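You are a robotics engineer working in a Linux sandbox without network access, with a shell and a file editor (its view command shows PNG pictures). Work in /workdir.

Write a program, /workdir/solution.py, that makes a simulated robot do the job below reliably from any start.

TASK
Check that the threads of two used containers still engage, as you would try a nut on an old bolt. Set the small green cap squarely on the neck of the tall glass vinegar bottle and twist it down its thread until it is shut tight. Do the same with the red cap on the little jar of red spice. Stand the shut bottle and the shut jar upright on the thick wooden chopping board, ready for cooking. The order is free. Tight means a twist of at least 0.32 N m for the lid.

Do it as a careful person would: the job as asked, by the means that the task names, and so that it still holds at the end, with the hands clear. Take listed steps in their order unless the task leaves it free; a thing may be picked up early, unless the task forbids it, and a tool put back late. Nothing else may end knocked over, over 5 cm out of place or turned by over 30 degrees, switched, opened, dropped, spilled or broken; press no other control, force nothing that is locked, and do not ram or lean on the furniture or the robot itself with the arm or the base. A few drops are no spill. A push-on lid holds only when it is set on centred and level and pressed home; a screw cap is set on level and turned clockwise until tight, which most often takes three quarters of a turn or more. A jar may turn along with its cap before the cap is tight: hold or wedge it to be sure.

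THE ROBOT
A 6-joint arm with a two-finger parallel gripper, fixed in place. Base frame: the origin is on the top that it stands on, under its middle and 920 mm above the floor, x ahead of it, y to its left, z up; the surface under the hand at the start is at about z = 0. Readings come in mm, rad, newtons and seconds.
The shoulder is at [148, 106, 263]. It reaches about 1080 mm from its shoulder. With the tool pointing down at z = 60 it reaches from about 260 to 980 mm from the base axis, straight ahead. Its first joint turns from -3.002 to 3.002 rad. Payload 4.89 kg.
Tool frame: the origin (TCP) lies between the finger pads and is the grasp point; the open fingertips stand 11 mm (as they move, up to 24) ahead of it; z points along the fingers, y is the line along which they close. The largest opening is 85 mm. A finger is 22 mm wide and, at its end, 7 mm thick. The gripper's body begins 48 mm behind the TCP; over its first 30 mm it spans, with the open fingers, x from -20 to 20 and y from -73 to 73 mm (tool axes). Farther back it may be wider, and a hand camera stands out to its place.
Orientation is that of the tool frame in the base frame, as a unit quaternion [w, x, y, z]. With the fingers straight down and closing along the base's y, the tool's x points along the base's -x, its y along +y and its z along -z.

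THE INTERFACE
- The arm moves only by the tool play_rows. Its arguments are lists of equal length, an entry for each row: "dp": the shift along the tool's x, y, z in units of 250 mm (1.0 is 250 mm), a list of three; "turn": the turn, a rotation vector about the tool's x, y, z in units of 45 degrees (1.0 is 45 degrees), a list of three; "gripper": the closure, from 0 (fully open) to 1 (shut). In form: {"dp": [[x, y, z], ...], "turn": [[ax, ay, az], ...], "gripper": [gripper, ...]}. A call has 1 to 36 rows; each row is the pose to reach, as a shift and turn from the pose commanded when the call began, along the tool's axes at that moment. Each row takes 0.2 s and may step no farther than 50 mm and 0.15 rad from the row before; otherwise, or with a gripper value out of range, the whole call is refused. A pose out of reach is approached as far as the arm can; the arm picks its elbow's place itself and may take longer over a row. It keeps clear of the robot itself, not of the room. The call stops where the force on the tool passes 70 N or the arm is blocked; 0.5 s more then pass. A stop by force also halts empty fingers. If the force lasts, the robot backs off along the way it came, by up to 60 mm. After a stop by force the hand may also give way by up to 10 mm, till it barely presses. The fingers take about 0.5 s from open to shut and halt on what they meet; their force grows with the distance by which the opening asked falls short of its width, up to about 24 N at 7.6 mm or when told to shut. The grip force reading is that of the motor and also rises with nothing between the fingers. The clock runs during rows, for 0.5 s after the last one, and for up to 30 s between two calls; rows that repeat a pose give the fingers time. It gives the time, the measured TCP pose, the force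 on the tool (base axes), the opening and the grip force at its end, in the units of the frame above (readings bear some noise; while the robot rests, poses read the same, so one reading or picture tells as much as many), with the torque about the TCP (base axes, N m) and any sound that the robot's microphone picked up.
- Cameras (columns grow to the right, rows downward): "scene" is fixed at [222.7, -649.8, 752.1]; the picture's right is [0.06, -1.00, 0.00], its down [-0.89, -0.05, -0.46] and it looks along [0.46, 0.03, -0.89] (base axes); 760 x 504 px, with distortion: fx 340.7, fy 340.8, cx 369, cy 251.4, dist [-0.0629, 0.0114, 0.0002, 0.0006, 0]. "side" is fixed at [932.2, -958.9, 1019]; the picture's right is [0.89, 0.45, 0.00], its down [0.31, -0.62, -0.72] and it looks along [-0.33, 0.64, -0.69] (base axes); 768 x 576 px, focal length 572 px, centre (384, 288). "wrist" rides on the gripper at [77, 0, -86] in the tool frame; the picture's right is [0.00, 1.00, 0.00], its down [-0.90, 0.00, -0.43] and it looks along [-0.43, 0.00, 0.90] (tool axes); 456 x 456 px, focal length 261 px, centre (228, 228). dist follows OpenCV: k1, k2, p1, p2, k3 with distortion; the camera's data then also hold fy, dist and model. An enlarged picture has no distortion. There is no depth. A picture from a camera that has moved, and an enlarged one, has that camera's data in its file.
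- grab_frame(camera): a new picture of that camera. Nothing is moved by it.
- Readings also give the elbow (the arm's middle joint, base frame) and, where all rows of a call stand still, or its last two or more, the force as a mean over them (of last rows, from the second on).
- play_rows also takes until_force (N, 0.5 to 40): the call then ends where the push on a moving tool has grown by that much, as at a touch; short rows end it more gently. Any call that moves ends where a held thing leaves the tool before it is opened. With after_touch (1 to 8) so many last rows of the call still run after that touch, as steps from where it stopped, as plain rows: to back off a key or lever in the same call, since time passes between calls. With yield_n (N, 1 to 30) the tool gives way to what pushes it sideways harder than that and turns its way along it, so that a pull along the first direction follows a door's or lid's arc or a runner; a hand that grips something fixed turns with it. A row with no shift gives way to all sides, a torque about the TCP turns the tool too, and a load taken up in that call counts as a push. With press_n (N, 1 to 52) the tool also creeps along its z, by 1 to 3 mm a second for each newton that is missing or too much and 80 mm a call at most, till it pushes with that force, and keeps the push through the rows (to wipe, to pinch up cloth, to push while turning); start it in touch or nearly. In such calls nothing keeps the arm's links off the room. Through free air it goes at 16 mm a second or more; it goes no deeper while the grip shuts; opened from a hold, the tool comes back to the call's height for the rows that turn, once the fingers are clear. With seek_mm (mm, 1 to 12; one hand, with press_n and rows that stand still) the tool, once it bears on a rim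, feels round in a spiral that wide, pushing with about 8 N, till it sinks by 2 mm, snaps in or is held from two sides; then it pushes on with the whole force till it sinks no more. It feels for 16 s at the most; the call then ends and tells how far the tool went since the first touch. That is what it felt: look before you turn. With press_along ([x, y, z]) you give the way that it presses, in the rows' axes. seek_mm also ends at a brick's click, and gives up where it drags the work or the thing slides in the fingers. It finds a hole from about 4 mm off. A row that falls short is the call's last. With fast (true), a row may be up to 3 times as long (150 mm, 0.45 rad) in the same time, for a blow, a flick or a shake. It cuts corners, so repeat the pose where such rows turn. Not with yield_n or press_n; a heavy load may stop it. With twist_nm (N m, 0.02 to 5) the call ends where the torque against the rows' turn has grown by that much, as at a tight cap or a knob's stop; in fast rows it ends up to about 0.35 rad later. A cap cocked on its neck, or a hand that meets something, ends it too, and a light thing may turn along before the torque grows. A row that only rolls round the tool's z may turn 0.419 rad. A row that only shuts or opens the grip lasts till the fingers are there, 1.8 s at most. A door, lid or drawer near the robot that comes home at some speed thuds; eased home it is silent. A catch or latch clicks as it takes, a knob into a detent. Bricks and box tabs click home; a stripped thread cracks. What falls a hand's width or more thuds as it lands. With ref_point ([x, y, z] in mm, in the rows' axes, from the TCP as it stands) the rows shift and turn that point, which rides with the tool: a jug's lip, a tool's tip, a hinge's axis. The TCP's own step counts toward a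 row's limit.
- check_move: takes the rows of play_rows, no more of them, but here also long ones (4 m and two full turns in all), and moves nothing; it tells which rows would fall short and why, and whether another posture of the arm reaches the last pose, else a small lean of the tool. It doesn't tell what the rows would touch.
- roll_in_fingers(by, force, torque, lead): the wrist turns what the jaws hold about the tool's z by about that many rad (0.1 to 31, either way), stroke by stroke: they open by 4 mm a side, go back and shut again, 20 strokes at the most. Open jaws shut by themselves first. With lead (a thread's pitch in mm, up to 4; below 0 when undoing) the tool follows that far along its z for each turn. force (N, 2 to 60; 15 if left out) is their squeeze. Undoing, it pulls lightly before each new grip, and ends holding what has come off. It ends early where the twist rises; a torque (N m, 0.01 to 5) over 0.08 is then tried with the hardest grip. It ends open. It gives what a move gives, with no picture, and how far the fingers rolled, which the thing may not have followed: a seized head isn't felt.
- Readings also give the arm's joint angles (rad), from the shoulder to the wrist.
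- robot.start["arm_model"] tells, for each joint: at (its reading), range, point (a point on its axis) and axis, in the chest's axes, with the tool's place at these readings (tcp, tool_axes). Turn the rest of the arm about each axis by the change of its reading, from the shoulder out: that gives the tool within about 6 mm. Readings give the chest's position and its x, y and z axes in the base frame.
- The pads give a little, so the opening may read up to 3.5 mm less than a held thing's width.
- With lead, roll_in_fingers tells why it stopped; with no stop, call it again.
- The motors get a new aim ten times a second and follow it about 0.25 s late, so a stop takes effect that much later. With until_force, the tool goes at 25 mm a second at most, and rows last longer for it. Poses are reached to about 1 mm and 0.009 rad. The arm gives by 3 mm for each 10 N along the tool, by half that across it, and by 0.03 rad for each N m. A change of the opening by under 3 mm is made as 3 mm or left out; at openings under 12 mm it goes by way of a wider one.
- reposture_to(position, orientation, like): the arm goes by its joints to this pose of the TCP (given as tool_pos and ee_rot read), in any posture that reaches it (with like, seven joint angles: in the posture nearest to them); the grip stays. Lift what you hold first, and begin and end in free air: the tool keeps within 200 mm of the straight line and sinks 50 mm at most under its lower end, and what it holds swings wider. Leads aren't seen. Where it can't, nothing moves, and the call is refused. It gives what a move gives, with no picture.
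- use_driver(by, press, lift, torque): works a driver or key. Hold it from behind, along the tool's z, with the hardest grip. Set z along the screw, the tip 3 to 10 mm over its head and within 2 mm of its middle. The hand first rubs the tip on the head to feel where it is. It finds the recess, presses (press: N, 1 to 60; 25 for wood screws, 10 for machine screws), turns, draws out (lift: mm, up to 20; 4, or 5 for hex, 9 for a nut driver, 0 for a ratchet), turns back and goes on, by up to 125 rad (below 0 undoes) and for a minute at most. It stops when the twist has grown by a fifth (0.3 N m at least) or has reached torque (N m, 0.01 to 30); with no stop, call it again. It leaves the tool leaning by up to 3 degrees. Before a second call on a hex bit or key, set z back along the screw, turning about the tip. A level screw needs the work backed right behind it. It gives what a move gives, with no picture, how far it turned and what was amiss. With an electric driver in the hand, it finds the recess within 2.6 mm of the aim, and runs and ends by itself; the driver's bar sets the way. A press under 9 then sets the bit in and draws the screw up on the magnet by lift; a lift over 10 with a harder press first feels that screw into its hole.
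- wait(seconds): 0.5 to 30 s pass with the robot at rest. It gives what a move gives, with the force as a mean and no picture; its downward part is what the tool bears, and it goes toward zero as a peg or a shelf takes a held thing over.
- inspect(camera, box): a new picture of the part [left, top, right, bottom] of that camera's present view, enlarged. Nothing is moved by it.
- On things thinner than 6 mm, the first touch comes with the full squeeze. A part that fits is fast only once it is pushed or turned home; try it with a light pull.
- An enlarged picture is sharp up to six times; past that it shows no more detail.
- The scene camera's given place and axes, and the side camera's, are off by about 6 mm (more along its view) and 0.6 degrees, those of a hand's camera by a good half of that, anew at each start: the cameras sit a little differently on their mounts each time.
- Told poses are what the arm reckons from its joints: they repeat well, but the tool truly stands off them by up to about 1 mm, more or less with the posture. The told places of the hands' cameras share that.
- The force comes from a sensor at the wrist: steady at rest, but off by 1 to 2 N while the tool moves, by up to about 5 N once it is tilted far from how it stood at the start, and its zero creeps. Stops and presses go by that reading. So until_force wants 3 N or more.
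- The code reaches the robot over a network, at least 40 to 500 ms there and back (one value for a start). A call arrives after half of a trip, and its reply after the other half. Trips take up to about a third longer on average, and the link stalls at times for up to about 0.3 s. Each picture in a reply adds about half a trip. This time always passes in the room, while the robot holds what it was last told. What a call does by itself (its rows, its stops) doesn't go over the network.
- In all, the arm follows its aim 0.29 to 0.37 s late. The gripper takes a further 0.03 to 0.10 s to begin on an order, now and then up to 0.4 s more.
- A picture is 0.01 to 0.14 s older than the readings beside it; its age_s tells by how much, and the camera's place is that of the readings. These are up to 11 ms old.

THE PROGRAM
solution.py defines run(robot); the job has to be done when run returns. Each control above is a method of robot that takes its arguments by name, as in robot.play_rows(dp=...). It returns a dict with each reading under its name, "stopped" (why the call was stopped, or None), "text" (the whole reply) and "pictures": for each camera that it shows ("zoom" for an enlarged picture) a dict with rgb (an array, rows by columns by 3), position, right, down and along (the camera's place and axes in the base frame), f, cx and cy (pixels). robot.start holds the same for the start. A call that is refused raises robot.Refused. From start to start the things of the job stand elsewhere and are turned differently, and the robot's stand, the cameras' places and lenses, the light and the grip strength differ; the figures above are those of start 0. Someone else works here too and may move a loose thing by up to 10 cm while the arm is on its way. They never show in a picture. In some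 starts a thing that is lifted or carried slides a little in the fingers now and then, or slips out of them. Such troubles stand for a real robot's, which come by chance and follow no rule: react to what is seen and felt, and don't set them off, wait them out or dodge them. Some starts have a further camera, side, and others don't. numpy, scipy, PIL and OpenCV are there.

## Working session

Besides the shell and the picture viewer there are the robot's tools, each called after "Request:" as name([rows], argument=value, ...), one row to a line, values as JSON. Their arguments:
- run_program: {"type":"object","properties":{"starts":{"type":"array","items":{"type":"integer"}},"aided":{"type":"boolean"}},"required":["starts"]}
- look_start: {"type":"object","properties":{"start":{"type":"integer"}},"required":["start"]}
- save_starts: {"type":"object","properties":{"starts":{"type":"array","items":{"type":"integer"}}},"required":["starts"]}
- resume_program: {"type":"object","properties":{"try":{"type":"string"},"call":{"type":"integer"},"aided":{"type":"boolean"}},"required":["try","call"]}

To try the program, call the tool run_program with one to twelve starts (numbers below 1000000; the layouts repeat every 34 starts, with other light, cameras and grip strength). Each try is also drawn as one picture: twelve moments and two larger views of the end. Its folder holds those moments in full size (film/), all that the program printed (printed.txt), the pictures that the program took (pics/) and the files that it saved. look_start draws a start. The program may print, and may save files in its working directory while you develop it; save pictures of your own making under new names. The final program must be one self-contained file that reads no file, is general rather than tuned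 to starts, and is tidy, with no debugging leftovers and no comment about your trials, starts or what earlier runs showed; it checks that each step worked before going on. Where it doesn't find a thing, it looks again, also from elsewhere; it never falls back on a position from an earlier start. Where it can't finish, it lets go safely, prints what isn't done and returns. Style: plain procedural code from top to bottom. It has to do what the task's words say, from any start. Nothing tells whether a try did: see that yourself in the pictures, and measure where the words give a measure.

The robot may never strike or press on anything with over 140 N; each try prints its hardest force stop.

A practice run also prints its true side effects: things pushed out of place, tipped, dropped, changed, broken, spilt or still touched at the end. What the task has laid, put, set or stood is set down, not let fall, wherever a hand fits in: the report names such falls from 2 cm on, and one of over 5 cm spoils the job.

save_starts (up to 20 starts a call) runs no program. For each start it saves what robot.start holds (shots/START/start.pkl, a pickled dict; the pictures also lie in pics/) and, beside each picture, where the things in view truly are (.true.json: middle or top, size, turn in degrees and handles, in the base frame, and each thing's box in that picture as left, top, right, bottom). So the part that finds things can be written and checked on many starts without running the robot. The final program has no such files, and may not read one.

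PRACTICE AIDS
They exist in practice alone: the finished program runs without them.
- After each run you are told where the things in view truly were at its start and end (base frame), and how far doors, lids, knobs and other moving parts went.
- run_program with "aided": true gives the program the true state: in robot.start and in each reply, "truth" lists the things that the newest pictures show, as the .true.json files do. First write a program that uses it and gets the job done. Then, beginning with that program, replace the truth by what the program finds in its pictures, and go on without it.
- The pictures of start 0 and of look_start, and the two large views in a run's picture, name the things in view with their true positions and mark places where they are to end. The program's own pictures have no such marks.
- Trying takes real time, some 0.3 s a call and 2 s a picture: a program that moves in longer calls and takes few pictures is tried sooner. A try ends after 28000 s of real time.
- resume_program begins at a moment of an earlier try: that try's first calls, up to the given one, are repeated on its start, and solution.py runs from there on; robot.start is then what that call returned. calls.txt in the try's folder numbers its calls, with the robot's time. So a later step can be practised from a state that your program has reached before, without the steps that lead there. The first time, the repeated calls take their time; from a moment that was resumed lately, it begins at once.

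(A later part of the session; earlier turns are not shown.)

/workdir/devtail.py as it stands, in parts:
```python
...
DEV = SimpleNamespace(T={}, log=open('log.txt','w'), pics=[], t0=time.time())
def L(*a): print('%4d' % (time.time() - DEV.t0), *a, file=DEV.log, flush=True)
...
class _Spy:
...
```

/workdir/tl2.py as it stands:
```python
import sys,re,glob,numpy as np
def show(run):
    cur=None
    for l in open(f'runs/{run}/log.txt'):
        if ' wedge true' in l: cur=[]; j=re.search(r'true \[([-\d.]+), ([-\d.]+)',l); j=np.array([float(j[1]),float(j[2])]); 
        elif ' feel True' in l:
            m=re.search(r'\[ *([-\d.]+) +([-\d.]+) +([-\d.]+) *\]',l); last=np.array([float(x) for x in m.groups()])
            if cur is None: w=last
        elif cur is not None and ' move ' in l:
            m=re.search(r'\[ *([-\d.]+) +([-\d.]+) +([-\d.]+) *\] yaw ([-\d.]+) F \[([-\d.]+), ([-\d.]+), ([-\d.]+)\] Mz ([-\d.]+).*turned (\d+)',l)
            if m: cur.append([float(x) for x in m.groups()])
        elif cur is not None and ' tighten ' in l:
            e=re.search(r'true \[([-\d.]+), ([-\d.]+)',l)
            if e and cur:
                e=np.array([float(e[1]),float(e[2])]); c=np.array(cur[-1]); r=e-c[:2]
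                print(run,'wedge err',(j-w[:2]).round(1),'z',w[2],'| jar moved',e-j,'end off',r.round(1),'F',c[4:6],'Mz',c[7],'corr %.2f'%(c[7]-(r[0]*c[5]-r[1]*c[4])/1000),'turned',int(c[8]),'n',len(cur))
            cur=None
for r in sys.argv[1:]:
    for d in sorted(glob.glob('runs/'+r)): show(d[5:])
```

Request:
run_program(starts=[33,34,35,36,37,38,39,40,43,45,46,56], aided=true)

```text
start 33: the program ran to its end; ended at 427 s after 286 calls; force stops 0; side effects: none; picture: runs/030_start33/film.png
truly, at the start (base frame, mm): vinegar bottle middle [1071.0, -11.0, 117.0], turned 150.0 degrees; spice jar middle [565.0, 28.0, 50.0], turned -5.0 degrees; chopping board middle [372.0, -460.0, 20.0], turned 180.0 degrees; lid middle [730.0, -100.0, 9.0], turned 180.0 degrees; lid middle [480.0, -100.0, 9.0], turned 180.0 degrees
truly, at the end (base frame, mm): vinegar bottle middle [295.0, -302.0, 157.0], turned 88.0 degrees; spice jar middle [416.0, -289.0, 90.0], turned -166.0 degrees; chopping board middle [371.0, -463.0, 20.0], turned -180.0 degrees; lid middle [295.0, -302.0, 268.0], turned 7.0 degrees; lid middle [416.0, -289.0, 135.0], turned -95.0 degrees; peeled potato middle [518.0, -343.0, 63.0], turned -161.0 degrees; glass water bowl middle [381.0, -462.0, 83.0], turned -180.0 degrees
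The spice jar is shut tight and stands on the board.
The vinegar bottle is shut tight and stands on the board.

start 34: the program ran to its end; ended at 435 s after 285 calls; force stops 1, the hardest at 70 N; side effects: none; picture: runs/030_start34/film.png
truly, at the start (base frame, mm): vinegar bottle middle [1021.0, 5.0, 117.0], turned 128.0 degrees; spice jar middle [573.0, -82.0, 50.0], turned 140.0 degrees; chopping board middle [322.0, -460.0, 20.0], turned 180.0 degrees; peeled potato middle [469.0, -340.0, 63.0], turned -161.0 degrees; lid middle [430.0, -100.0, 9.0], turned 180.0 degrees
truly, at the end (base frame, mm): vinegar bottle middle [269.0, -302.0, 157.0], turned 65.0 degrees; spice jar middle [347.0, -289.0, 90.0], turned -17.0 degrees; chopping board middle [321.0, -463.0, 20.0], turned -180.0 degrees; lid middle [269.0, -302.0, 268.0], turned 7.0 degrees; lid middle [347.0, -289.0, 135.0], turned -149.0 degrees; peeled potato middle [467.0, -343.0, 63.0], turned -161.0 degrees; glass water bowl middle [331.0, -462.0, 83.0], turned -180.0 degrees
The spice jar is shut tight and stands on the board.
The vinegar bottle is shut tight and stands on the board.

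start 35: the program ran to its end; ended at 535 s after 349 calls; force stops 1, the hardest at 70 N; side effects: none; picture: runs/030_start35/film.png
truly, at the start (base frame, mm): vinegar bottle middle [896.0, -61.0, 117.0], turned -171.0 degrees; spice jar middle [667.0, 4.0, 50.0], turned 143.0 degrees; chopping board middle [422.0, -460.0, 20.0], turned 180.0 degrees; glass water bowl middle [432.0, -460.0, 83.0], turned -180.0 degrees; peeled potato middle [569.0, -340.0, 63.0], turned -161.0 degrees
truly, at the end (base frame, mm): vinegar bottle middle [353.0, -304.0, 157.0], turned 132.0 degrees; spice jar middle [464.0, -289.0, 90.0], turned -124.0 degrees; chopping board middle [421.0, -463.0, 20.0], turned -180.0 degrees; lid middle [353.0, -304.0, 268.0], turned -6.0 degrees; lid middle [464.0, -289.0, 135.0], turned 168.0 degrees; peeled potato middle [567.0, -343.0, 63.0], turned -161.0 degrees; glass water bowl middle [431.0, -463.0, 83.0], turned -180.0 degrees
truly, parts that move: cloth drawer slides from 0 (shut) to 350 (open) mm: 0 at the start, 0 to 0 on the way, 0 at the end
Trying again: the cap of the spice jar is not tight yet
The spice jar is shut tight and stands on the board.
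The vinegar bottle is shut tight and stands on the board.

start 36: the program ran to its end; ended at 475 s after 276 calls; force stops 0; side effects: none; picture: runs/030_start36/film.png
truly, at the start (base frame, mm): vinegar bottle middle [960.0, 85.0, 117.0], turned -79.0 degrees; spice jar middle [675.0, 52.0, 50.0], turned 156.0 degrees; chopping board middle [422.0, -410.0, 20.0], turned 180.0 degrees
truly, at the end (base frame, mm): vinegar bottle middle [351.0, -251.0, 157.0], turned -138.0 degrees; spice jar middle [460.0, -240.0, 90.0], turned 10.0 degrees; chopping board middle [421.0, -412.0, 20.0], turned -180.0 degrees; lid middle [351.0, -251.0, 268.0], turned -7.0 degrees; lid middle [460.0, -240.0, 135.0], turned -72.0 degrees; peeled potato middle [568.0, -293.0, 63.0], turned -161.0 degrees; glass water bowl middle [431.0, -412.0, 83.0], turned -180.0 degrees
The spice jar is shut tight and stands on the board.
The vinegar bottle is shut tight and stands on the board.

start 37: the program ran to its end; ended at 477 s after 288 calls; force stops 1, the hardest at 70 N; side effects: none; picture: runs/030_start37/film.png
truly, at the start (base frame, mm): vinegar bottle middle [922.0, -94.0, 117.0], turned 154.0 degrees; spice jar middle [425.0, -10.0, 50.0], turned -149.0 degrees; chopping board middle [372.0, -460.0, 20.0], turned 180.0 degrees; glass water bowl middle [382.0, -460.0, 83.0], turned -180.0 degrees; peeled potato middle [519.0, -340.0, 63.0], turned -161.0 degrees
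truly, at the end (base frame, mm): vinegar bottle middle [303.0, -302.0, 157.0], turned 96.0 degrees; spice jar middle [413.0, -289.0, 90.0], turned 68.0 degrees; chopping board middle [371.0, -461.0, 20.0], turned -180.0 degrees; lid middle [303.0, -302.0, 268.0], turned 11.0 degrees; lid middle [413.0, -289.0, 135.0], turned -168.0 degrees; peeled potato middle [518.0, -342.0, 63.0], turned -161.0 degrees; glass water bowl middle [382.0, -461.0, 83.0], turned -180.0 degrees
truly, parts that move: cloth drawer slides from 0 (shut) to 350 (open) mm: 0 at the start, 0 to 0 on the way, 0 at the end
The spice jar is shut tight and stands on the board.
The vinegar bottle is shut tight and stands on the board.

start 38: the program ran to its end; ended at 446 s after 274 calls; force stops 0; side effects: none; picture: runs/030_start38/film.png
truly, at the start (base frame, mm): vinegar bottle middle [965.0, 111.0, 117.0], turned 167.0 degrees; spice jar middle [882.0, -39.0, 50.0], turned 92.0 degrees; chopping board middle [472.0, -410.0, 20.0], turned 180.0 degrees; lid middle [580.0, -50.0, 9.0], turned 180.0 degrees
truly, at the end (base frame, mm): vinegar bottle middle [404.0, -253.0, 157.0], turned 111.0 degrees; spice jar middle [515.0, -240.0, 90.0], turned -47.0 degrees; chopping board middle [471.0, -412.0, 20.0], turned -180.0 degrees; lid middle [404.0, -253.0, 268.0], turned 11.0 degrees; lid middle [515.0, -240.0, 135.0], turned -72.0 degrees; peeled potato middle [617.0, -293.0, 63.0], turned -161.0 degrees; glass water bowl middle [481.0, -412.0, 83.0], turned -180.0 degrees
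truly, parts that move: cloth drawer slides from 0 (shut) to 350 (open) mm: 0 at the start, 0 to 0 on the way, 0 at the end
The spice jar is shut tight and stands on the board.
The vinegar bottle is shut tight and stands on the board.

start 39: the program ran to its end; ended at 594 s after 362 calls; force stops 0; side effects: none; picture: runs/030_start39/film.png
truly, at the start (base frame, mm): vinegar bottle middle [1064.0, 48.0, 117.0], turned -124.0 degrees; spice jar middle [515.0, 127.0, 50.0], turned 37.0 degrees; chopping board middle [422.0, -410.0, 20.0], turned 180.0 degrees; lid middle [530.0, -50.0, 9.0], turned 180.0 degrees
truly, at the end (base frame, mm): vinegar bottle middle [351.0, -257.0, 157.0], turned 172.0 degrees; spice jar middle [450.0, -239.0, 90.0], turned -107.0 degrees; chopping board middle [421.0, -413.0, 20.0], turned -180.0 degrees; lid middle [351.0, -257.0, 268.0], turned -115.0 degrees; lid middle [450.0, -239.0, 135.0], turned -67.0 degrees; peeled potato middle [569.0, -295.0, 63.0], turned -161.0 degrees; glass water bowl middle [431.0, -413.0, 83.0], turned -180.0 degrees
truly, parts that move: cloth drawer slides from 0 (shut) to 350 (open) mm: 0 at the start, 0 to 0 on the way, 0 at the end
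Trying again: the vinegar bottle has been moved
The spice jar is shut tight and stands on the board.
The vinegar bottle is shut tight and stands on the board.

start 40: the program ran to its end; ended at 405 s after 271 calls; force stops 0; side effects: none; picture: runs/030_start40/film.png
truly, at the start (base frame, mm): vinegar bottle middle [1058.0, -44.0, 117.0], turned -76.0 degrees; spice jar middle [636.0, -157.0, 50.0], turned 154.0 degrees; chopping board middle [422.0, -460.0, 20.0], turned 180.0 degrees; glass water bowl middle [432.0, -460.0, 83.0], turned -180.0 degrees; potato middle [95.0, -448.0, 88.0], turned -85.0 degrees; potato middle [84.0, -375.0, 72.0], turned 136.0 degrees; peeled potato middle [569.0, -340.0, 63.0], turned -161.0 degrees; potato middle [43.0, -475.0, 77.0], turned 123.0 degrees; potato middle [-6.0, -397.0, 83.0], turned -88.0 degrees
truly, at the end (base frame, mm): vinegar bottle middle [352.0, -301.0, 157.0], turned -134.0 degrees; spice jar middle [463.0, -286.0, 90.0], turned 12.0 degrees; chopping board middle [421.0, -462.0, 20.0], turned -180.0 degrees; lid middle [352.0, -301.0, 268.0], turned -7.0 degrees; lid middle [463.0, -286.0, 135.0], turned -25.0 degrees; peeled potato middle [568.0, -342.0, 63.0], turned -161.0 degrees; glass water bowl middle [431.0, -462.0, 83.0], turned -180.0 degrees
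truly, parts that move: cloth drawer slides from 0 (shut) to 350 (open) mm: 0 at the start, 0 to 0 on the way, 0 at the end
The spice jar is shut tight and stands on the board.
The vinegar bottle is shut tight and stands on the board.

start 43: the program ran to its end; ended at 901 s after 539 calls; force stops 0; side effects: spice jar tipped; picture: runs/030_start43/film.png
truly, at the start (base frame, mm): vinegar bottle middle [708.0, -61.0, 117.0], turned 69.0 degrees; spice jar middle [497.0, 81.0, 50.0], turned 126.0 degrees; chopping board middle [422.0, -410.0, 20.0], turned 180.0 degrees; peeled potato middle [569.0, -290.0, 63.0], turned -161.0 degrees; glass water bowl middle [432.0, -410.0, 83.0], turned -180.0 degrees; lid middle [530.0, -50.0, 9.0], turned 180.0 degrees
truly, at the end (base frame, mm): vinegar bottle middle [708.0, -61.0, 117.0], turned 69.0 degrees; spice jar middle [502.0, 99.0, 22.0], turned 159.0 degrees; chopping board middle [422.0, -410.0, 20.0], turned 180.0 degrees
truly, parts that move: cloth drawer slides from 0 (shut) to 350 (open) mm: 0 at the start, 0 to 0 on the way, 0 at the end
Trying again: the fingers closed to 0 mm, not on the red cap
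Trying again: the spice jar is not in sight
Trying again: the spice jar is not in sight
Trying again: the spice jar is not in sight
Trying again: the spice jar is not in sight
Trying again: the spice jar is not in sight
Trying again: the spice jar is not in sight
Trying again: the spice jar is not in sight
Trying again: the red cap is not in sight
Trying again: the red cap is not in sight
Trying again: the red cap is not in sight
Trying again: the red cap is not in sight
Trying again: the red cap is not in sight
Trying again: the red cap is not in sight
Trying again: the red cap is not in sight
Trying again: the red cap is not in sight
DEV ABORT

start 45: the program ran to its end; ended at 446 s after 252 calls; force stops 0; side effects: none; picture: runs/030_start45/film.png
truly, at the start (base frame, mm): vinegar bottle middle [789.0, -9.0, 117.0], turned 53.0 degrees; spice jar middle [573.0, -185.0, 50.0], turned -62.0 degrees; chopping board middle [422.0, -460.0, 20.0], turned 180.0 degrees; glass water bowl middle [432.0, -460.0, 83.0], turned -180.0 degrees; peeled potato middle [569.0, -340.0, 63.0], turned -161.0 degrees; potato middle [95.0, -448.0, 88.0], turned -85.0 degrees; potato middle [84.0, -375.0, 72.0], turned 136.0 degrees
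truly, at the end (base frame, mm): vinegar bottle middle [357.0, -302.0, 157.0], turned -5.0 degrees; spice jar middle [456.0, -288.0, 90.0], turned 162.0 degrees; chopping board middle [421.0, -461.0, 20.0], turned -180.0 degrees; lid middle [357.0, -302.0, 268.0], turned -40.0 degrees; lid middle [456.0, -288.0, 135.0], turned 10.0 degrees; peeled potato middle [568.0, -342.0, 63.0], turned -161.0 degrees; glass water bowl middle [431.0, -462.0, 83.0], turned -180.0 degrees
The spice jar is shut tight and stands on the board.
The vinegar bottle is shut tight and stands on the board.

start 46: the program ran to its end; ended at 407 s after 275 calls; force stops 0; side effects: none; picture: runs/030_start46/film.png
truly, at the start (base frame, mm): vinegar bottle middle [900.0, -137.0, 117.0], turned -178.0 degrees; spice jar middle [811.0, 60.0, 50.0], turned 52.0 degrees; chopping board middle [422.0, -460.0, 20.0], turned 180.0 degrees; glass water bowl middle [432.0, -460.0, 83.0], turned -180.0 degrees
truly, at the end (base frame, mm): vinegar bottle middle [355.0, -303.0, 157.0], turned 125.0 degrees; spice jar middle [464.0, -288.0, 90.0], turned -87.0 degrees; chopping board middle [421.0, -462.0, 20.0], turned -180.0 degrees; lid middle [355.0, -303.0, 268.0], turned -7.0 degrees; lid middle [464.0, -288.0, 135.0], turned -58.0 degrees; peeled potato middle [570.0, -345.0, 63.0], turned -161.0 degrees; glass water bowl middle [431.0, -462.0, 83.0], turned -180.0 degrees
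truly, parts that move: cloth drawer slides from 0 (shut) to 350 (open) mm: 0 at the start, 0 to 0 on the way, 0 at the end
The spice jar is shut tight and stands on the board.
The vinegar bottle is shut tight and stands on the board.

start 56: the program ran to its end; ended at 380 s after 248 calls; force stops 0; side effects: none; picture: runs/030_start56/film.png
truly, at the start (base frame, mm): vinegar bottle middle [850.0, -8.0, 117.0], turned -42.0 degrees; spice jar middle [755.0, -162.0, 50.0], turned 73.0 degrees; chopping board middle [372.0, -460.0, 20.0], turned 180.0 degrees; peeled potato middle [519.0, -340.0, 63.0], turned -161.0 degrees; glass water bowl middle [382.0, -460.0, 83.0], turned -180.0 degrees; lid middle [480.0, -100.0, 9.0], turned 180.0 degrees
truly, at the end (base frame, mm): vinegar bottle middle [301.0, -302.0, 157.0], turned -96.0 degrees; spice jar middle [413.0, -288.0, 90.0], turned -52.0 degrees; chopping board middle [371.0, -461.0, 20.0], turned -180.0 degrees; lid middle [301.0, -302.0, 268.0], turned 14.0 degrees; lid middle [413.0, -288.0, 135.0], turned -59.0 degrees; peeled potato middle [518.0, -341.0, 63.0], turned -161.0 degrees; glass water bowl middle [381.0, -461.0, 83.0], turned -180.0 degrees
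The spice jar is shut tight and stands on the board.
The vinegar bottle is shut tight and stands on the board.
```

```bash
cd /workdir; ./lg 43 . 190 | head -42; echo; ./lg 39 'survey|fit_out|SETB|fetch|take_lean|release' 170
```

```text
 43 15 survey red c [528. -48.] e[-2. 2.] +1 | green [777. -48.] +0 | spice [492. 81.] e[-5. 0.] +0 | vineg [705. -60.] e[-3. 1.] +0
 57 17 study_board [420. -190.6] -0.004 clutter 100 true [422, -410, 20]
 102 30 centre_on red c [529.3 -51. ] e[-0.7 -1. ] cam [73.3 -0.3]
 112 34 close_on red cap gap 39.1 f 22.7 p [529.2 -50.7 25.6] true [530, -50, 9] t1
 150 45 centre_on spice [496.8 80.1] e[-0.2 -0.9] cam [73.5 -0.5]
 164 wait [0.2, 0.2, 0] [-0.05, 0.02, 0.01]
 172 51 feel True [497.4 79.5 109.8] F [0, 0.4, 0.7]
 178 53 release spi [502, 96, 52] t8 red [501, 90, 99] t8
 196 57 close_on SETBACK Setback the fingers closed to 0 mm, not on the red cap
 196 57 put_cap_on SETBACK Setback the fingers closed to 0 mm, not on the red cap
 274 75 survey red c [489. 57.] e[4. 3.] +0 | green [780. -48.] e[0. 2.] +0 | spice [489. 72.] e[-13. -27.] +0 | vineg [708. -63.] e[0. -2.] +0
 291 78 study_board [420. -194.] -0.004 clutter 96 true [422, -410, 20]
 323 85 fit_outline reach 30 share 0.62 shift [4.1 -2.1]
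 332 87 fetch true [485, 54, 22] t90 t=141
 333 87 route (15, [([511.6, 60. ]), ([530., -70.])])
 347 90 fit_outline reach 30 share 0.42 shift [-3.5 4.2]
 354 92 fit_outline reach 125 share 0.38 shift [-6.5 5.6]
 375 95 fit_outline reach 125 share 0.35 shift [-0.9 -10.1]
 375 95 locate SETBACK Setback the spice jar is not in sight
 375 95 hover_over SETBACK Setback the spice jar is not in sight
 375 95 fetch SETBACK Setback the spice jar is not in sight
 440 110 survey red c [486. 60.] e[1. 6.] +1 | green [783. -48.] e[3. 2.] +0 | spice [492. 66.] e[-10. -33.] +0 | vineg [708. -63.] e[0. -2.] +0
 457 112 study_board [420. -194.9] -0.004 clutter 100 true [422, -410, 20]
 482 118 fit_outline reach 30 share 0.55 shift [-13.1 -22.2]
 487 120 fit_outline reach 125 share 0.53 shift [0.4 3. ]
 504 123 fit_outline reach 125 share 0.38 shift [4.5 16.9]
 504 123 locate SETBACK Setback the spice jar is not in sight
 560 138 survey red c [486. 57.] e[1. 3.] +1 | green [780. -48.] e[0. 2.] +0 | spice [489. 69.] e[-13. -30.] +0 | vineg [708. -63.] e[0. -2.] +0
 577 140 study_board [420. -194.] -0.005 clutter 106 true [422, -410, 20]
 608 146 fit_outline reach 30 share 0.55 shift [4.6 0.6]
 615 148 fit_outline reach 125 share 0.62 shift [3.7 1.2]
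 625 150 fetch true [485, 54, 22] t90 t=243
 626 150 route (15, [([511.3, 60.1]), ([530., -70.])])
 641 153 fit_outline reach 30 share 0.42 shift [-2.6 3.6]
 647 155 fit_outline reach 125 share 0.30 shift [-7.5 5.7]
 668 158 fit_outline reach 125 share 0.30 shift [7.5 13.4]
 668 158 locate SETBACK Setback the spice jar is not in sight
 668 158 hover_over SETBACK Setback the spice jar is not in sight
 668 158 fetch SETBACK Setback the spice jar is not in sight
 731 173 survey red c [486. 57.] e[1. 3.] +0 | green [780. -48.] e[0. 2.] +0 | spice [486. 72.] e[-16. -27.] +0 | vineg [708. -63.] e[0. -2.] +0
 746 175 study_board [420. -194.5] -0.002 clutter 98 true [422, -410, 20]
 778 181 fit_outline reach 30 share 0.60 shift [7.1 -2.6]

 38 15 survey red c [528. -54.] e[-2. -4.] +1 | green [777. -54.] +1 | spice [510. 123.] e[-5. -4.] +0 | vineg [1056. 42.] e[-8. -6.] +2
 142 53 release spi [514, 128, 50] t0 red [514, 128, 98] t0
 171 61 release spi [516, 127, 50] t0 red [516, 127, 95] t0
 241 86 release spi [447, -174, 50] t0 red [447, -174, 95] t0
 554 148 release spi [450, -239, 90] t0 red [450, -239, 135] t0
 594 166 take_leaning vineg [1063. 47.8] e[-1. -0.2]
 644 180 release vin [896, 70, 117] t0
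 644 180 fetch true [896, 70, 117] t0 cap [780, -50, 9] t0 turned 50 t=295
 752 205 fit_outline reach 30 share 0.61 shift [-4.2 13.9]
 758 207 fit_outline reach 125 share 0.80 shift [47.2 0.2]
 758 207 centre_on SETBACK Hitch the vinegar bottle has been moved
 758 207 put_cap_on SETBACK Hitch the vinegar bottle has been moved
 813 214 release gre [770, -50, 9] t0
 877 231 survey red c None +1 | green [771. -51.] e[1. -1.] +1 | spice [453. -234.] e[3. 5.] +0 | vineg [894. 69.] e[-2. -1.] +2
 962 250 take_leaning vineg [896. 70.3] e[-0. 0.3]
 993 256 release vin [830, 70, 117] t0
 993 256 fetch true [830, 70, 117] t0 cap [770, -50, 9] t0 turned 73 t=421
1233 299 release vin [829, 70, 117] t0 gre [829, 70, 228] t0
1582 357 release vin [351, -257, 157] t0 gre [351, -257, 268] t0
```

```bash
cd /workdir && for s in 34 35 37; do echo == $s; ./lg $s . 150 | grep -B4 -A2 '!!' | grep -v wait | head -24; done; python tl2.py '030_*'
```

```text
== 34
 291 93 move [359.5 -225.8 55.6] yaw -0.28 F [-0.9, 3.2, 19.1] Mz 0.01 95] t0 turned 245
 295 94 move [359.7 -226. 55.5] yaw -0.28 F [-0.5, 5.8, 34.1] Mz 0.01 95] t0 turned 245
 298 95 move [360.1 -225.9 55.2] yaw -0.28 F [-2, 5.3, 37.7] Mz 0.01 95] t0 turned 245
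 305 !! 96 time_s: 149.6 | tool_pos: [360.7, -226.4, 55.3] | ee_rot: [0.008, 0.137, 0.99, -0.016] | ft_force: [-1.7, 11.7, 32.6] | moment: [0.07, -0.1
 305 96 move [360.7 -226.4 55.3] yaw -0.28 F [-1.7, 11.7, 32.6] Mz -0.03 95] t0 turned 246
 308 97 move [361.1 -226.8 55.3] yaw -0.28 F [-0.4, 1.9, 22.5] Mz 0.02 95] t0 turned 246
== 35
 402 114 move [467.5 -228.3 54.7] yaw -1.71 F [8.5, 14.5, 49.9] Mz 0.45 94] t1 turned 270
 409 115 move [467.6 -228.2 54.6] yaw -1.79 F [8.3, 18.7, 53.4] Mz 0.47 94] t1 turned 270
 417 116 move [468. -228.2 54.7] yaw -1.87 F [11.1, 13.4, 44.4] Mz 0.40 94] t1 turned 269
 421 117 move [467.9 -228.4 54.7] yaw -1.87 F [10, 12.6, 47.1] Mz 0.20 94] t1 turned 270
 434 !! 118 time_s: 182.2 | tool_pos: [468.3, -228.3, 55.7] | ee_rot: [0.02, 0.82, 0.572, -0.012] | ft_force: [0.2, 0.6, 5.9] | moment: [0.14, 0.06, 0
 434 118 move [468.3 -228.3 55.7] yaw -1.92 F [0.2, 0.6, 5.9] Mz 0.00 95] t1 turned 269
 439 119 move [468.7 -227.7 55.1] yaw -1.92 F [-1.2, 3.7, 18] Mz 0.02 94] t0 turned 269
== 37
 390 107 move [416.5 -227. 54.7] yaw -1.08 F [8.2, 14.4, 50.4] Mz 0.37 95] t1 turned 262
 399 108 move [416.5 -226.9 54.6] yaw -1.16 F [9.5, 18.1, 50.9] Mz 0.39 94] t1 turned 264
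 408 109 move [416.5 -226.4 54.5] yaw -1.24 F [8.8, 17.6, 50.9] Mz 0.37 94] t0 turned 265
 413 110 move [416.5 -226.2 54.4] yaw -1.32 F [8.6, 14.8, 50.2] Mz 0.39 94] t0 turned 266
 422 !! 111 time_s: 182.2 | tool_pos: [416.6, -226.6, 55.5] | ee_rot: [0.017, 0.635, 0.772, -0.018] | ft_force: [0.9, 0.8, 4.1] | moment: [0.05, -0.06
 422 111 move [416.6 -226.6 55.5] yaw -1.38 F [0.9, 0.8, 4.1] Mz 0.02 95] t0 turned 267
 428 112 move [416.7 -226.1 55.1] yaw -1.38 F [0.9, 6.6, 20.4] Mz 0.02 94] t0 turned 267
030_start33 wedge err [-0.2 -0.8] z 70.8 | jar moved [11. -2.] end off [6.1 2.4] F [ 6.9 18.4] Mz 0.48 corr 0.38 turned 271 n 37
030_start34 wedge err [-0.8  1.1] z 70.9 | jar moved [15. -3.] end off [8.9 3.7] F [ 4.  16.6] Mz 0.53 corr 0.40 turned 269 n 39
030_start35 wedge err [0.2 0.3] z 70.6 | jar moved [10.  0.] end off [3.8 5. ] F [ 8.5 16.1] Mz 0.48 corr 0.46 turned 270 n 23
030_start36 wedge err [ 0.7 -0.7] z 70.9 | jar moved [10. -1.] end off [6.2 2.5] F [ 6.6 14.8] Mz 0.49 corr 0.41 turned 270 n 32
030_start37 wedge err [ 1.2 -0.4] z 70.0 | jar moved [13.  0.] end off [5.8 4.1] F [ 7.4 15.3] Mz 0.48 corr 0.42 turned 270 n 34
030_start38 wedge err [ 1.3 -0.9] z 70.7 | jar moved [10. -2.] end off [5.7 2.6] F [ 6.1 15.3] Mz 0.45 corr 0.38 turned 270 n 31
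030_start39 wedge err [-1.1 -0.2] z 70.2 | jar moved [13. -2.] end off [7.7 5.4] F [ 6.1 14.1] Mz 0.52 corr 0.44 turned 270 n 31
030_start40 wedge err [-1.2 -0.5] z 69.9 | jar moved [12. -1.] end off [5.8 4. ] F [ 7.7 14.4] Mz 0.58 corr 0.53 turned 270 n 31
030_start45 wedge err [-0.2 -0.2] z 70.1 | jar moved [12. -1.] end off [7.3 4.9] F [ 5.4 13.9] Mz 0.5 corr 0.42 turned 270 n 29
030_start46 wedge err [1.2 0.1] z 70.1 | jar moved [12. -2.] end off [7.6 2.5] F [ 8.6 13.5] Mz 0.53 corr 0.45 turned 270 n 29
030_start56 wedge err [-0.3 -0.7] z 70.5 | jar moved [10.  0.] end off [5.4 4.2] F [ 9.  16.9] Mz 0.51 corr 0.46 turned 271 n 26
```

```bash
cd /workdir && cat > exp6.py <<'EOF'

DEV.limit = 105
_g = _Spy.__getattr__
def _ga(s, k):
    f = _g(s, k)
    def h(**kw):
        r = f(**kw)
        if s.n > 30 and 'tool_pos' in r:
            c, j = DEV.T.get('red cap'), DEV.T.get('spice jar')
            L('  call', s.n, k, r['tool_pos'], 'gap', r['finger_gap'], 'F', r['ft_force'], 'cap', c and (c['centre'], c['tilt']), 'jar', j and (j['centre'], j['tilt']))
        return r
    return h
_Spy.__getattr__ = _ga
EOF
./mke exp6.py; sed -n 30,58p runs/030_start43/calls.txt | cut -c1-150; ls runs/030_start43/pics | head -40
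```

```text
30 51.0 s inspect
31 52.5 s play_rows
32 54.3 s play_rows
33 55.5 s play_rows
34 57.3 s play_rows
35 58.5 s play_rows
36 60.9 s play_rows
37 64.1 s play_rows
38 64.3 s inspect
39 66.6 s play_rows
40 66.8 s inspect
41 68.1 s play_rows
42 70.3 s play_rows
43 71.7 s play_rows
44 72.9 s play_rows
45 73.1 s inspect
46 74.6 s play_rows
47 75.8 s play_rows
48 77.0 s play_rows
49 78.2 s play_rows
50 79.9 s wait
51 84.0 s play_rows
52 85.2 s play_rows
53 86.4 s play_rows
54 87.4 s play_rows
55 88.6 s play_rows
56 89.8 s play_rows
57 91.2 s play_rows
58 93.2 s play_rows
000_scene.json
000_scene.png
000_side.json
000_side.png
000_wrist.json
000_wrist.png
003_wrist.json
003_wrist.png
006_wrist.json
006_wrist.png
008_wrist.json
008_wrist.png
011_wrist.json
011_wrist.png
013_wrist.json
013_wrist.png
015_wrist.json
015_wrist.png
018_wrist.json
018_wrist.png
021_wrist.json
021_wrist.png
024_zoom.json
024_zoom.png
029_zoom.json
029_zoom.png
031_zoom.json
031_zoom.png
037_zoom.json
037_zoom.png
048_zoom.json
048_zoom.png
050_zoom.json
050_zoom.png
056_zoom.json
056_zoom.png
077_wrist.json
077_wrist.png
080_wrist.json
080_wrist.png
```

Request:
run_program(starts=[43], aided=true)

```text
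start 43: the program ran to its end; ended at 107 s after 64 calls; force stops 0; side effects: none; picture: runs/031_start43/film.png
truly, at the start (base frame, mm): vinegar bottle middle [708.0, -61.0, 117.0], turned 69.0 degrees; spice jar middle [497.0, 81.0, 50.0], turned 126.0 degrees; chopping board middle [422.0, -410.0, 20.0], turned 180.0 degrees; peeled potato middle [569.0, -290.0, 63.0], turned -161.0 degrees; glass water bowl middle [432.0, -410.0, 83.0], turned -180.0 degrees; lid middle [530.0, -50.0, 9.0], turned 180.0 degrees
truly, at the end (base frame, mm): vinegar bottle middle [708.0, -61.0, 117.0], turned 69.0 degrees; spice jar middle [497.0, 80.0, 50.0], turned 72.0 degrees; chopping board middle [422.0, -410.0, 20.0], turned 180.0 degrees; lid middle [497.0, 80.0, 95.0], turned -16.0 degrees; lid middle [780.0, -50.0, 9.0], turned 180.0 degrees; peeled potato middle [569.0, -290.0, 63.0], turned -161.0 degrees
truly, parts that move: cloth drawer slides from 0 (shut) to 350 (open) mm: 0 at the start, 0 to 0 on the way, 0 at the end
DEV ABORT
```

```bash
cd /workdir && grep call runs/031_start43/log.txt | cut -c1-190 | head -32; cd runs/030_start43/pics; python -c "
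from PIL import Image
ims=[Image.open(f).resize((400,400)) for f in ['037_zoom.png','048_zoom.png','050_zoom.png','056_zoom.png']]
o=Image.new('RGB',(1600,400))
for i,m in enumerate(ims): o.paste(m,(400*i,0))
o.save('/workdir/v43.png')"
```

```text
  75   call 31 play_rows [529.4, -50.2, 46.5] gap 63.1 F [-0.1, -0.1, 0.2] cap ([530.0, -50.0, 9.0], 0) jar ([497.0, 81.0, 50.0], 0)
  76   call 32 play_rows [528.6, -51.1, 46.5] gap 63.1 F [0.1, 0.2, -0.1] cap ([530.0, -50.0, 9.0], 0) jar ([497.0, 81.0, 50.0], 0)
  77   call 33 play_rows [529.6, -51.2, 46.4] gap 63.1 F [0.0, 0.1, -0.2] cap ([530.0, -50.0, 9.0], 0) jar ([497.0, 81.0, 50.0], 0)
  78   call 34 play_rows [528.6, -51.3, 46.4] gap 63.1 F [0.3, 0.4, -0.3] cap ([530.0, -50.0, 9.0], 0) jar ([497.0, 81.0, 50.0], 0)
  81   call 35 play_rows [528.4, -51.3, 25.7] gap 63.1 F [-0.2, 0.4, 0.2] cap ([530.0, -50.0, 9.0], 0) jar ([497.0, 81.0, 50.0], 0)
  82   call 36 play_rows [528.4, -51.3, 25.7] gap 51.1 F [0.1, 0.3, 0.1] cap ([530.0, -50.0, 9.0], 0) jar ([497.0, 81.0, 50.0], 0)
  85   call 37 play_rows [528.4, -51.3, 25.6] gap 39.1 F [0.0, 0.5, 0.1] cap ([529.0, -50.0, 9.0], 0) jar ([497.0, 81.0, 50.0], 0)
  87   call 38 play_rows [528.7, -51.2, 45.7] gap 39.1 F [-0.1, 0.5, -0.4] cap ([530.0, -50.0, 29.0], 0) jar ([497.0, 81.0, 50.0], 0)
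  91   call 39 play_rows [527.4, -51.5, 335.2] gap 39.1 F [0.1, -0.1, -0.5] cap ([528.0, -50.0, 319.0], 0) jar ([497.0, 81.0, 50.0], 0)
  95   call 40 play_rows [491.2, 80.8, 335.5] gap 39.1 F [-0.2, 0.0, 0.2] cap ([493.0, 81.0, 319.0], 0) jar ([497.0, 81.0, 50.0], 0)
 102   call 42 play_rows [496.9, 81.1, 175.5] gap 39.1 F [0.1, 0.3, -0.1] cap ([498.0, 81.0, 162.0], 1) jar ([497.0, 81.0, 50.0], 0)
 105   call 44 play_rows [496.9, 81.1, 175.7] gap 39.1 F [0.4, 0.1, -0.1] cap ([498.0, 81.0, 162.0], 1) jar ([497.0, 81.0, 50.0], 0)
 108   call 45 play_rows [497.0, 81.2, 175.4] gap 39.1 F [0.0, 0.3, 0.0] cap ([497.0, 82.0, 162.0], 1) jar ([497.0, 81.0, 50.0], 0)
 111   call 46 play_rows [497.0, 81.2, 175.3] gap 39.1 F [0.1, 0.1, 0.0] cap ([496.0, 82.0, 162.0], 1) jar ([497.0, 81.0, 50.0], 0)
 113   call 47 play_rows [497.0, 81.2, 175.3] gap 39.1 F [0.0, 0.3, 0.1] cap ([496.0, 82.0, 162.0], 1) jar ([497.0, 81.0, 50.0], 0)
 117   call 49 play_rows [496.6, 81.1, 138.8] gap 39.1 F [0.2, 0.1, 0.1] cap ([496.0, 82.0, 125.0], 1) jar ([497.0, 81.0, 50.0], 0)
 119   call 50 play_rows [496.5, 80.0, 138.9] gap 39.1 F [0.0, 0.2, -0.1] cap ([496.0, 81.0, 125.0], 1) jar ([497.0, 81.0, 50.0], 0)
 122   call 51 play_rows [497.7, 80.1, 138.9] gap 39.1 F [-0.2, 0.1, 0.0] cap ([497.0, 81.0, 125.0], 1) jar ([497.0, 81.0, 50.0], 0)
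 123   call 52 play_rows [496.6, 80.0, 139.0] gap 39.1 F [0.2, -0.2, 0.2] cap ([496.0, 81.0, 125.0], 1) jar ([497.0, 81.0, 50.0], 0)
 126   call 53 wait [496.6, 80.0, 138.9] gap 39.1 F [0.1, -0.2, 0.4] cap ([496.0, 81.0, 125.0], 1) jar ([497.0, 81.0, 50.0], 0)
 131   call 54 play_rows [497.2, 80.1, 117.4] gap 38.9 F [-0.3, 0.2, 0.1] cap ([496.0, 81.0, 109.0], 0) jar ([497.0, 81.0, 50.0], 0)
 135   call 55 play_rows [497.3, 80.1, 106.1] gap 38.9 F [-4.3, 0.8, 19.9] cap ([496.0, 81.0, 98.0], 0) jar ([496.0, 81.0, 50.0], 1)
 143   call 56 play_rows [497.7, 80.7, 104.5] gap 38.9 F [0.8, 3.1, 14.0] cap ([500.0, 81.0, 96.0], 1) jar ([500.0, 82.0, 50.0], 1)
 150   call 57 play_rows [497.9, 80.3, 103.2] gap 38.9 F [-1.4, -0.3, 15.6] cap ([497.0, 80.0, 95.0], 0) jar ([497.0, 80.0, 50.0], 0)
 152   call 58 play_rows [497.9, 80.3, 103.2] gap 48.8 F [0.4, -0.1, -0.1] cap ([497.0, 80.0, 95.0], 0) jar ([497.0, 80.0, 50.0], 0)
 154   call 59 play_rows [498.0, 80.3, 103.3] gap 60.8 F [0.4, 0.1, 0.2] cap ([497.0, 80.0, 95.0], 0) jar ([497.0, 80.0, 50.0], 0)
 156   call 60 play_rows [496.2, 80.2, 137.4] gap 60.8 F [0.0, 0.4, -0.3] cap ([497.0, 80.0, 95.0], 0) jar ([497.0, 80.0, 50.0], 0)
 158   call 61 play_rows [498.6, 80.2, 142.6] gap 60.8 F [0.2, 0.3, -0.7] cap ([497.0, 80.0, 95.0], 0) jar ([497.0, 80.0, 50.0], 0)
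 159   call 62 play_rows [498.5, 80.2, 142.5] gap 85.2 F [0.2, 0.0, -0.6] cap ([497.0, 80.0, 95.0], 0) jar ([497.0, 80.0, 50.0], 0)
 160   call 63 play_rows [498.5, 80.2, 143.4] gap 85.2 F [0.0, -0.2, -0.3] cap ([497.0, 80.0, 95.0], 0) jar ([497.0, 80.0, 50.0], 0)
```

View /workdir/v43.png

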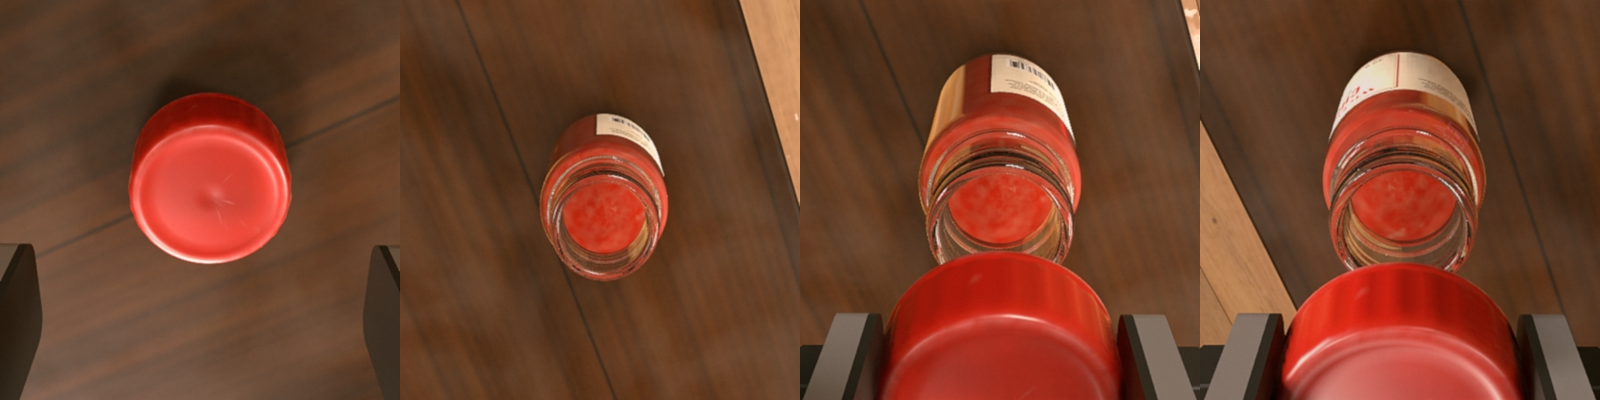

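```bash
cd /workdir && cat > solution.py <<'EOF'
def show(tag, r):
    print(tag, r['tool_pos'], 'gap', r['finger_gap'], 'grip', r['grip_force'], 'F', r['ft_force'], [(t['name'], t['centre'], t['tilt']) for t in r.get('truth', []) if t['name'] in ('lid', 'spice jar') and abs(t['centre'][0] - 500) < 60], r['text'][-200:].replace('\n', '|'))
def run(robot):
    show('start', robot.start)
    z = [[0, 0, 0]]
    for i in range(2): show('still', robot.play_rows(dp=z, turn=z, gripper=[1]))
    for g in (43, 49, 61):
        show('open%d' % g, robot.play_rows(dp=z, turn=z, gripper=[1 - g / 85]))
EOF
```

```text
(no output)
```

Request:
resume_program(try="030_start43", call=51, aided=true)

```text
start 43: the program ran to its end; ended at 90 s after 5 calls; force stops 0; side effects: spice jar/cap is still touched; picture: runs/032_start43/film.png
truly, at the start (base frame, mm): vinegar bottle middle [708.0, -61.0, 117.0], turned 69.0 degrees; spice jar middle [497.0, 81.0, 50.0], turned 126.0 degrees; chopping board middle [422.0, -410.0, 20.0], turned 180.0 degrees; peeled potato middle [569.0, -290.0, 63.0], turned -161.0 degrees; glass water bowl middle [432.0, -410.0, 83.0], turned -180.0 degrees; lid middle [530.0, -50.0, 9.0], turned 180.0 degrees
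truly, at the end (base frame, mm): vinegar bottle middle [708.0, -61.0, 117.0], turned 69.0 degrees; spice jar middle [502.0, 97.0, 52.0], turned 125.0 degrees; chopping board middle [422.0, -410.0, 20.0], turned 180.0 degrees; lid middle [500.0, 90.0, 99.0], turned -80.0 degrees; lid middle [780.0, -50.0, 9.0], turned 180.0 degrees; peeled potato middle [569.0, -290.0, 63.0], turned -161.0 degrees
truly, parts that move: cloth drawer slides from 0 (shut) to 350 (open) mm: 0 at the start, 0 to 0 on the way, 0 at the end
start [497.6, 79.7, 109.7] gap 38.9 grip 22.1 F [0.0, 0.4, 0.7] [('spice jar', [497.0, 81.0, 50.0], 2), ('lid', [498.0, 80.0, 98.0], 2)] [1.0, 0.0, 0.0], [0.0, 1.0, 0.0], [0.0, 0.0, 1.0]]|stopped in row 17: the force on the tool changed by as much as was asked; the commanded pose now lies on the row's line, as far along as the tool got
still [497.6, 79.7, 109.7] gap 38.9 grip 22.3 F [-0.1, 0.4, 0.3] [('spice jar', [497.0, 81.0, 51.0], 2), ('lid', [498.0, 80.0, 98.0], 2)] , 1.569, -2.902]|elbow: [161.9, -6.0, 676.0]|joints allow a turn about the tool's z of: [5.934, 0.0]|chest position: [-0.2, -0.0, 263.0]|chest axes: [[1.0, 0.0, 0.0], [0.0, 1.0, 0.0], [0.0, 0.0, 1.0]]
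still [497.6, 79.7, 109.7] gap 38.9 grip 22.0 F [-0.1, 0.2, 0.4] [('spice jar', [497.0, 81.0, 51.0], 2), ('lid', [498.0, 80.0, 98.0], 2)] , 1.569, -2.902]|elbow: [161.9, -6.0, 676.0]|joints allow a turn about the tool's z of: [5.934, 0.0]|chest position: [-0.2, -0.0, 263.0]|chest axes: [[1.0, 0.0, 0.0], [0.0, 1.0, 0.0], [0.0, 0.0, 1.0]]
open43 [497.2, 79.8, 109.5] gap 42.8 grip 0.2 F [-0.1, 0.5, 0.2] [('spice jar', [498.0, 86.0, 51.0], 5), ('lid', [497.0, 82.0, 98.0], 5)] , 1.569, -2.902]|elbow: [161.9, -6.0, 676.0]|joints allow a turn about the tool's z of: [5.934, 0.0]|chest position: [-0.2, -0.0, 263.0]|chest axes: [[1.0, 0.0, 0.0], [0.0, 1.0, 0.0], [0.0, 0.0, 1.0]]
open49 [497.2, 79.8, 109.3] gap 48.8 grip 0.0 F [-0.1, 0.3, -0.2] [('spice jar', [499.0, 88.0, 51.0], 4), ('lid', [498.0, 85.0, 98.0], 4)] , 1.569, -2.902]|elbow: [161.9, -6.0, 676.0]|joints allow a turn about the tool's z of: [5.934, 0.0]|chest position: [-0.2, -0.0, 263.0]|chest axes: [[1.0, 0.0, 0.0], [0.0, 1.0, 0.0], [0.0, 0.0, 1.0]]
open61 [497.2, 79.8, 109.3] gap 60.8 grip 0.1 F [0.1, 0.2, 0.0] [('spice jar', [502.0, 97.0, 52.0], 8), ('lid', [500.0, 90.0, 99.0], 8)] , 1.569, -2.901]|elbow: [163.0, -6.0, 675.0]|joints allow a turn about the tool's z of: [5.934, 0.0]|chest position: [-0.2, -0.0, 263.0]|chest axes: [[1.0, 0.0, 0.0], [0.0, 1.0, 0.0], [0.0, 0.0, 1.0]]
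```

```bash
cd /workdir && cat > solution.py <<'EOF'
def show(tag, r):
    print(tag, r['time_s'], r['tool_pos'], 'gap', r['finger_gap'], 'F', r['ft_force'], 'M', r['moment'], [(t['centre'], t['tilt']) for t in r.get('truth', []) if t['name'] in ('lid', 'spice jar') and abs(t['centre'][0] - 500) < 60])
def run(robot):
    show('start', robot.start)
    z = [[0, 0, 0]]
    for i in range(3):
        robot.wait(seconds=5)
        show('still', robot.play_rows(dp=z, turn=z, gripper=[1]))
    for g in (43, 49, 49, 61, 61, 85):
        show('open%d' % g, robot.play_rows(dp=z, turn=z, gripper=[1 - g / 85]))
    show('still', robot.play_rows(dp=z*5, turn=z*5, gripper=[0]*5))
EOF
```

```text
(no output)
```

Request:
resume_program(try="030_start43", call=51, aided=true)

```text
start 43: the program ran to its end; ended at 113 s after 13 calls; force stops 0; side effects: spice jar tipped; picture: runs/033_start43/film.png
truly, at the start (base frame, mm): vinegar bottle middle [708.0, -61.0, 117.0], turned 69.0 degrees; spice jar middle [497.0, 81.0, 50.0], turned 126.0 degrees; chopping board middle [422.0, -410.0, 20.0], turned 180.0 degrees; peeled potato middle [569.0, -290.0, 63.0], turned -161.0 degrees; glass water bowl middle [432.0, -410.0, 83.0], turned -180.0 degrees; lid middle [530.0, -50.0, 9.0], turned 180.0 degrees
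truly, at the end (base frame, mm): vinegar bottle middle [708.0, -61.0, 117.0], turned 69.0 degrees; spice jar middle [456.0, 90.0, 22.0], turned 156.0 degrees; chopping board middle [422.0, -410.0, 20.0], turned 180.0 degrees; lid middle [437.0, 47.0, 22.0], turned -24.0 degrees; lid middle [780.0, -50.0, 9.0], turned 180.0 degrees; peeled potato middle [569.0, -290.0, 63.0], turned -161.0 degrees
start 84.0 [497.6, 79.7, 109.7] gap 38.9 F [0.0, 0.4, 0.7] M [-0.06, -0.02, 0.0] [([497.0, 81.0, 50.0], 2), ([498.0, 80.0, 98.0], 2)]
still 90.7 [497.6, 79.7, 109.7] gap 38.9 F [-0.2, 0.1, 0.1] M [-0.02, -0.07, 0.01] [([497.0, 81.0, 50.0], 2), ([498.0, 80.0, 98.0], 2)]
still 97.4 [497.6, 79.7, 109.7] gap 38.9 F [0.0, 0.4, 0.0] M [-0.08, -0.04, 0.01] [([497.0, 81.0, 50.0], 2), ([498.0, 80.0, 98.0], 2)]
still 104.1 [497.6, 79.7, 109.7] gap 38.9 F [0.2, 0.3, 0.2] M [-0.06, -0.01, 0.0] [([497.0, 81.0, 50.0], 2), ([498.0, 80.0, 98.0], 2)]
open43 105.3 [496.6, 79.6, 109.7] gap 42.8 F [0.0, 0.3, -0.2] M [-0.03, -0.04, -0.01] [([498.0, 86.0, 51.0], 5), ([497.0, 82.0, 99.0], 5)]
open49 106.5 [496.6, 79.7, 109.6] gap 48.8 F [0.0, 0.2, -0.4] M [-0.03, -0.02, -0.01] [([499.0, 88.0, 51.0], 4), ([498.0, 85.0, 98.0], 4)]
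open49 107.5 [496.6, 79.7, 109.6] gap 48.8 F [0.1, 0.1, -0.4] M [-0.01, -0.02, 0.0] [([499.0, 88.0, 51.0], 4), ([498.0, 85.0, 98.0], 4)]
open61 108.7 [496.6, 79.6, 109.3] gap 60.8 F [0.1, -0.2, -1.1] M [-0.01, 0.01, 0.0] [([502.0, 97.0, 52.0], 9), ([500.0, 90.0, 99.0], 9)]
open61 109.7 [496.6, 79.6, 109.3] gap 60.8 F [-0.2, 0.1, -1.0] M [-0.05, -0.03, 0.0] [([502.0, 97.0, 52.0], 9), ([500.0, 90.0, 99.0], 9)]
open85 110.9 [496.5, 79.6, 109.4] gap 84.8 F [0.1, 0.1, -0.3] M [-0.04, 0.0, 0.0] [([479.0, 80.0, 22.0], 90), ([459.0, 36.0, 22.0], 90)]
still 112.7 [496.5, 79.6, 109.3] gap 84.8 F [-0.3, 0.2, -0.1] M [-0.05, -0.05, 0.01] [([456.0, 90.0, 22.0], 90)]
```

```bash
cd /workdir && cat > solution.py <<'EOF'
import numpy as np
def show(tag, r):
    print(tag, r['time_s'], r['tool_pos'], 'gap', r['finger_gap'], 'F', r['ft_force'], 'M', r['moment'], [(t['centre'], t['tilt'], t['yaw']) for t in r.get('truth', []) if t['name'] in ('lid', 'spice jar') and abs(t['centre'][0] - 500) < 60])
def run(robot):
    show('start', robot.start)
    z = [[0, 0, 0]]
    show('press', robot.play_rows(dp=z*4, turn=z*4, gripper=[1]*4, press_n=15))
    for k in range(2):
        show('turn', robot.play_rows(dp=z*17, turn=[[0, 0, 0.15*(i+1)/(np.pi/4)] for i in range(17)], gripper=[1]*17, press_n=15))
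    show('up', robot.play_rows(dp=[[0,0,-4/250]], turn=z, gripper=[1]))
    for g in (43, 49, 61, 85):
        show('open%d' % g, robot.play_rows(dp=z, turn=z, gripper=[1 - g / 85]))
EOF
```

```text
(no output)
```

Request:
resume_program(try="030_start43", call=51, aided=true)

```text
start 43: the program ran to its end; ended at 100 s after 8 calls; force stops 0; side effects: none; picture: runs/034_start43/film.png
truly, at the start (base frame, mm): vinegar bottle middle [708.0, -61.0, 117.0], turned 69.0 degrees; spice jar middle [497.0, 81.0, 50.0], turned 126.0 degrees; chopping board middle [422.0, -410.0, 20.0], turned 180.0 degrees; peeled potato middle [569.0, -290.0, 63.0], turned -161.0 degrees; glass water bowl middle [432.0, -410.0, 83.0], turned -180.0 degrees; lid middle [530.0, -50.0, 9.0], turned 180.0 degrees
truly, at the end (base frame, mm): vinegar bottle middle [708.0, -61.0, 117.0], turned 69.0 degrees; spice jar middle [499.0, 81.0, 50.0], turned 81.0 degrees; chopping board middle [422.0, -410.0, 20.0], turned 180.0 degrees; lid middle [499.0, 81.0, 95.0], turned -11.0 degrees; lid middle [780.0, -50.0, 9.0], turned 180.0 degrees; peeled potato middle [569.0, -290.0, 63.0], turned -161.0 degrees
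start 84.0 [497.6, 79.7, 109.7] gap 38.9 F [0.0, 0.4, 0.7] M [-0.06, -0.02, 0.0] [([497.0, 81.0, 50.0], 2, 126.0), ([498.0, 80.0, 98.0], 2, -79.0)]
press 85.6 [498.0, 79.8, 109.7] gap 38.9 F [-2.6, 0.7, 14.5] M [-0.06, 0.12, -0.01] [([497.0, 81.0, 50.0], 2, 126.0), ([498.0, 80.0, 98.0], 2, -79.0)]
turn 89.8 [498.2, 80.6, 107.9] gap 38.9 F [0.2, 0.7, 13.2] M [0.01, 0.16, 0.03] [([499.0, 82.0, 50.0], 1, 108.0), ([498.0, 81.0, 96.0], 1, 135.0)]
turn 94.0 [498.8, 80.2, 106.2] gap 38.9 F [0.5, 1.2, 15.3] M [0.1, -0.06, 0.09] [([499.0, 81.0, 50.0], 0, 81.0), ([499.0, 81.0, 95.0], 0, -11.0)]
up 95.0 [498.3, 80.2, 106.3] gap 38.9 F [2.7, 0.4, 4.3] M [0.06, -0.2, 0.02] [([499.0, 81.0, 50.0], 0, 81.0), ([499.0, 81.0, 95.0], 0, -11.0)]
open43 96.6 [498.3, 80.2, 106.3] gap 42.8 F [-0.1, -0.2, -0.4] M [0.02, -0.03, 0.01] [([499.0, 81.0, 50.0], 0, 81.0), ([499.0, 81.0, 95.0], 0, -11.0)]
open49 97.8 [498.3, 80.2, 106.3] gap 48.8 F [-0.1, -0.2, -0.4] M [0.01, -0.03, 0.01] [([499.0, 81.0, 50.0], 0, 81.0), ([499.0, 81.0, 95.0], 0, -11.0)]
open61 99.0 [498.3, 80.2, 106.3] gap 60.8 F [0.0, 0.1, -0.4] M [-0.02, -0.02, 0.01] [([499.0, 81.0, 50.0], 0, 81.0), ([499.0, 81.0, 95.0], 0, -11.0)]
open85 100.2 [498.3, 80.2, 106.3] gap 84.8 F [0.2, 0.0, -0.4] M [-0.01, 0.0, 0.01] [([499.0, 81.0, 50.0], 0, 81.0), ([499.0, 81.0, 95.0], 0, -11.0)]
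```

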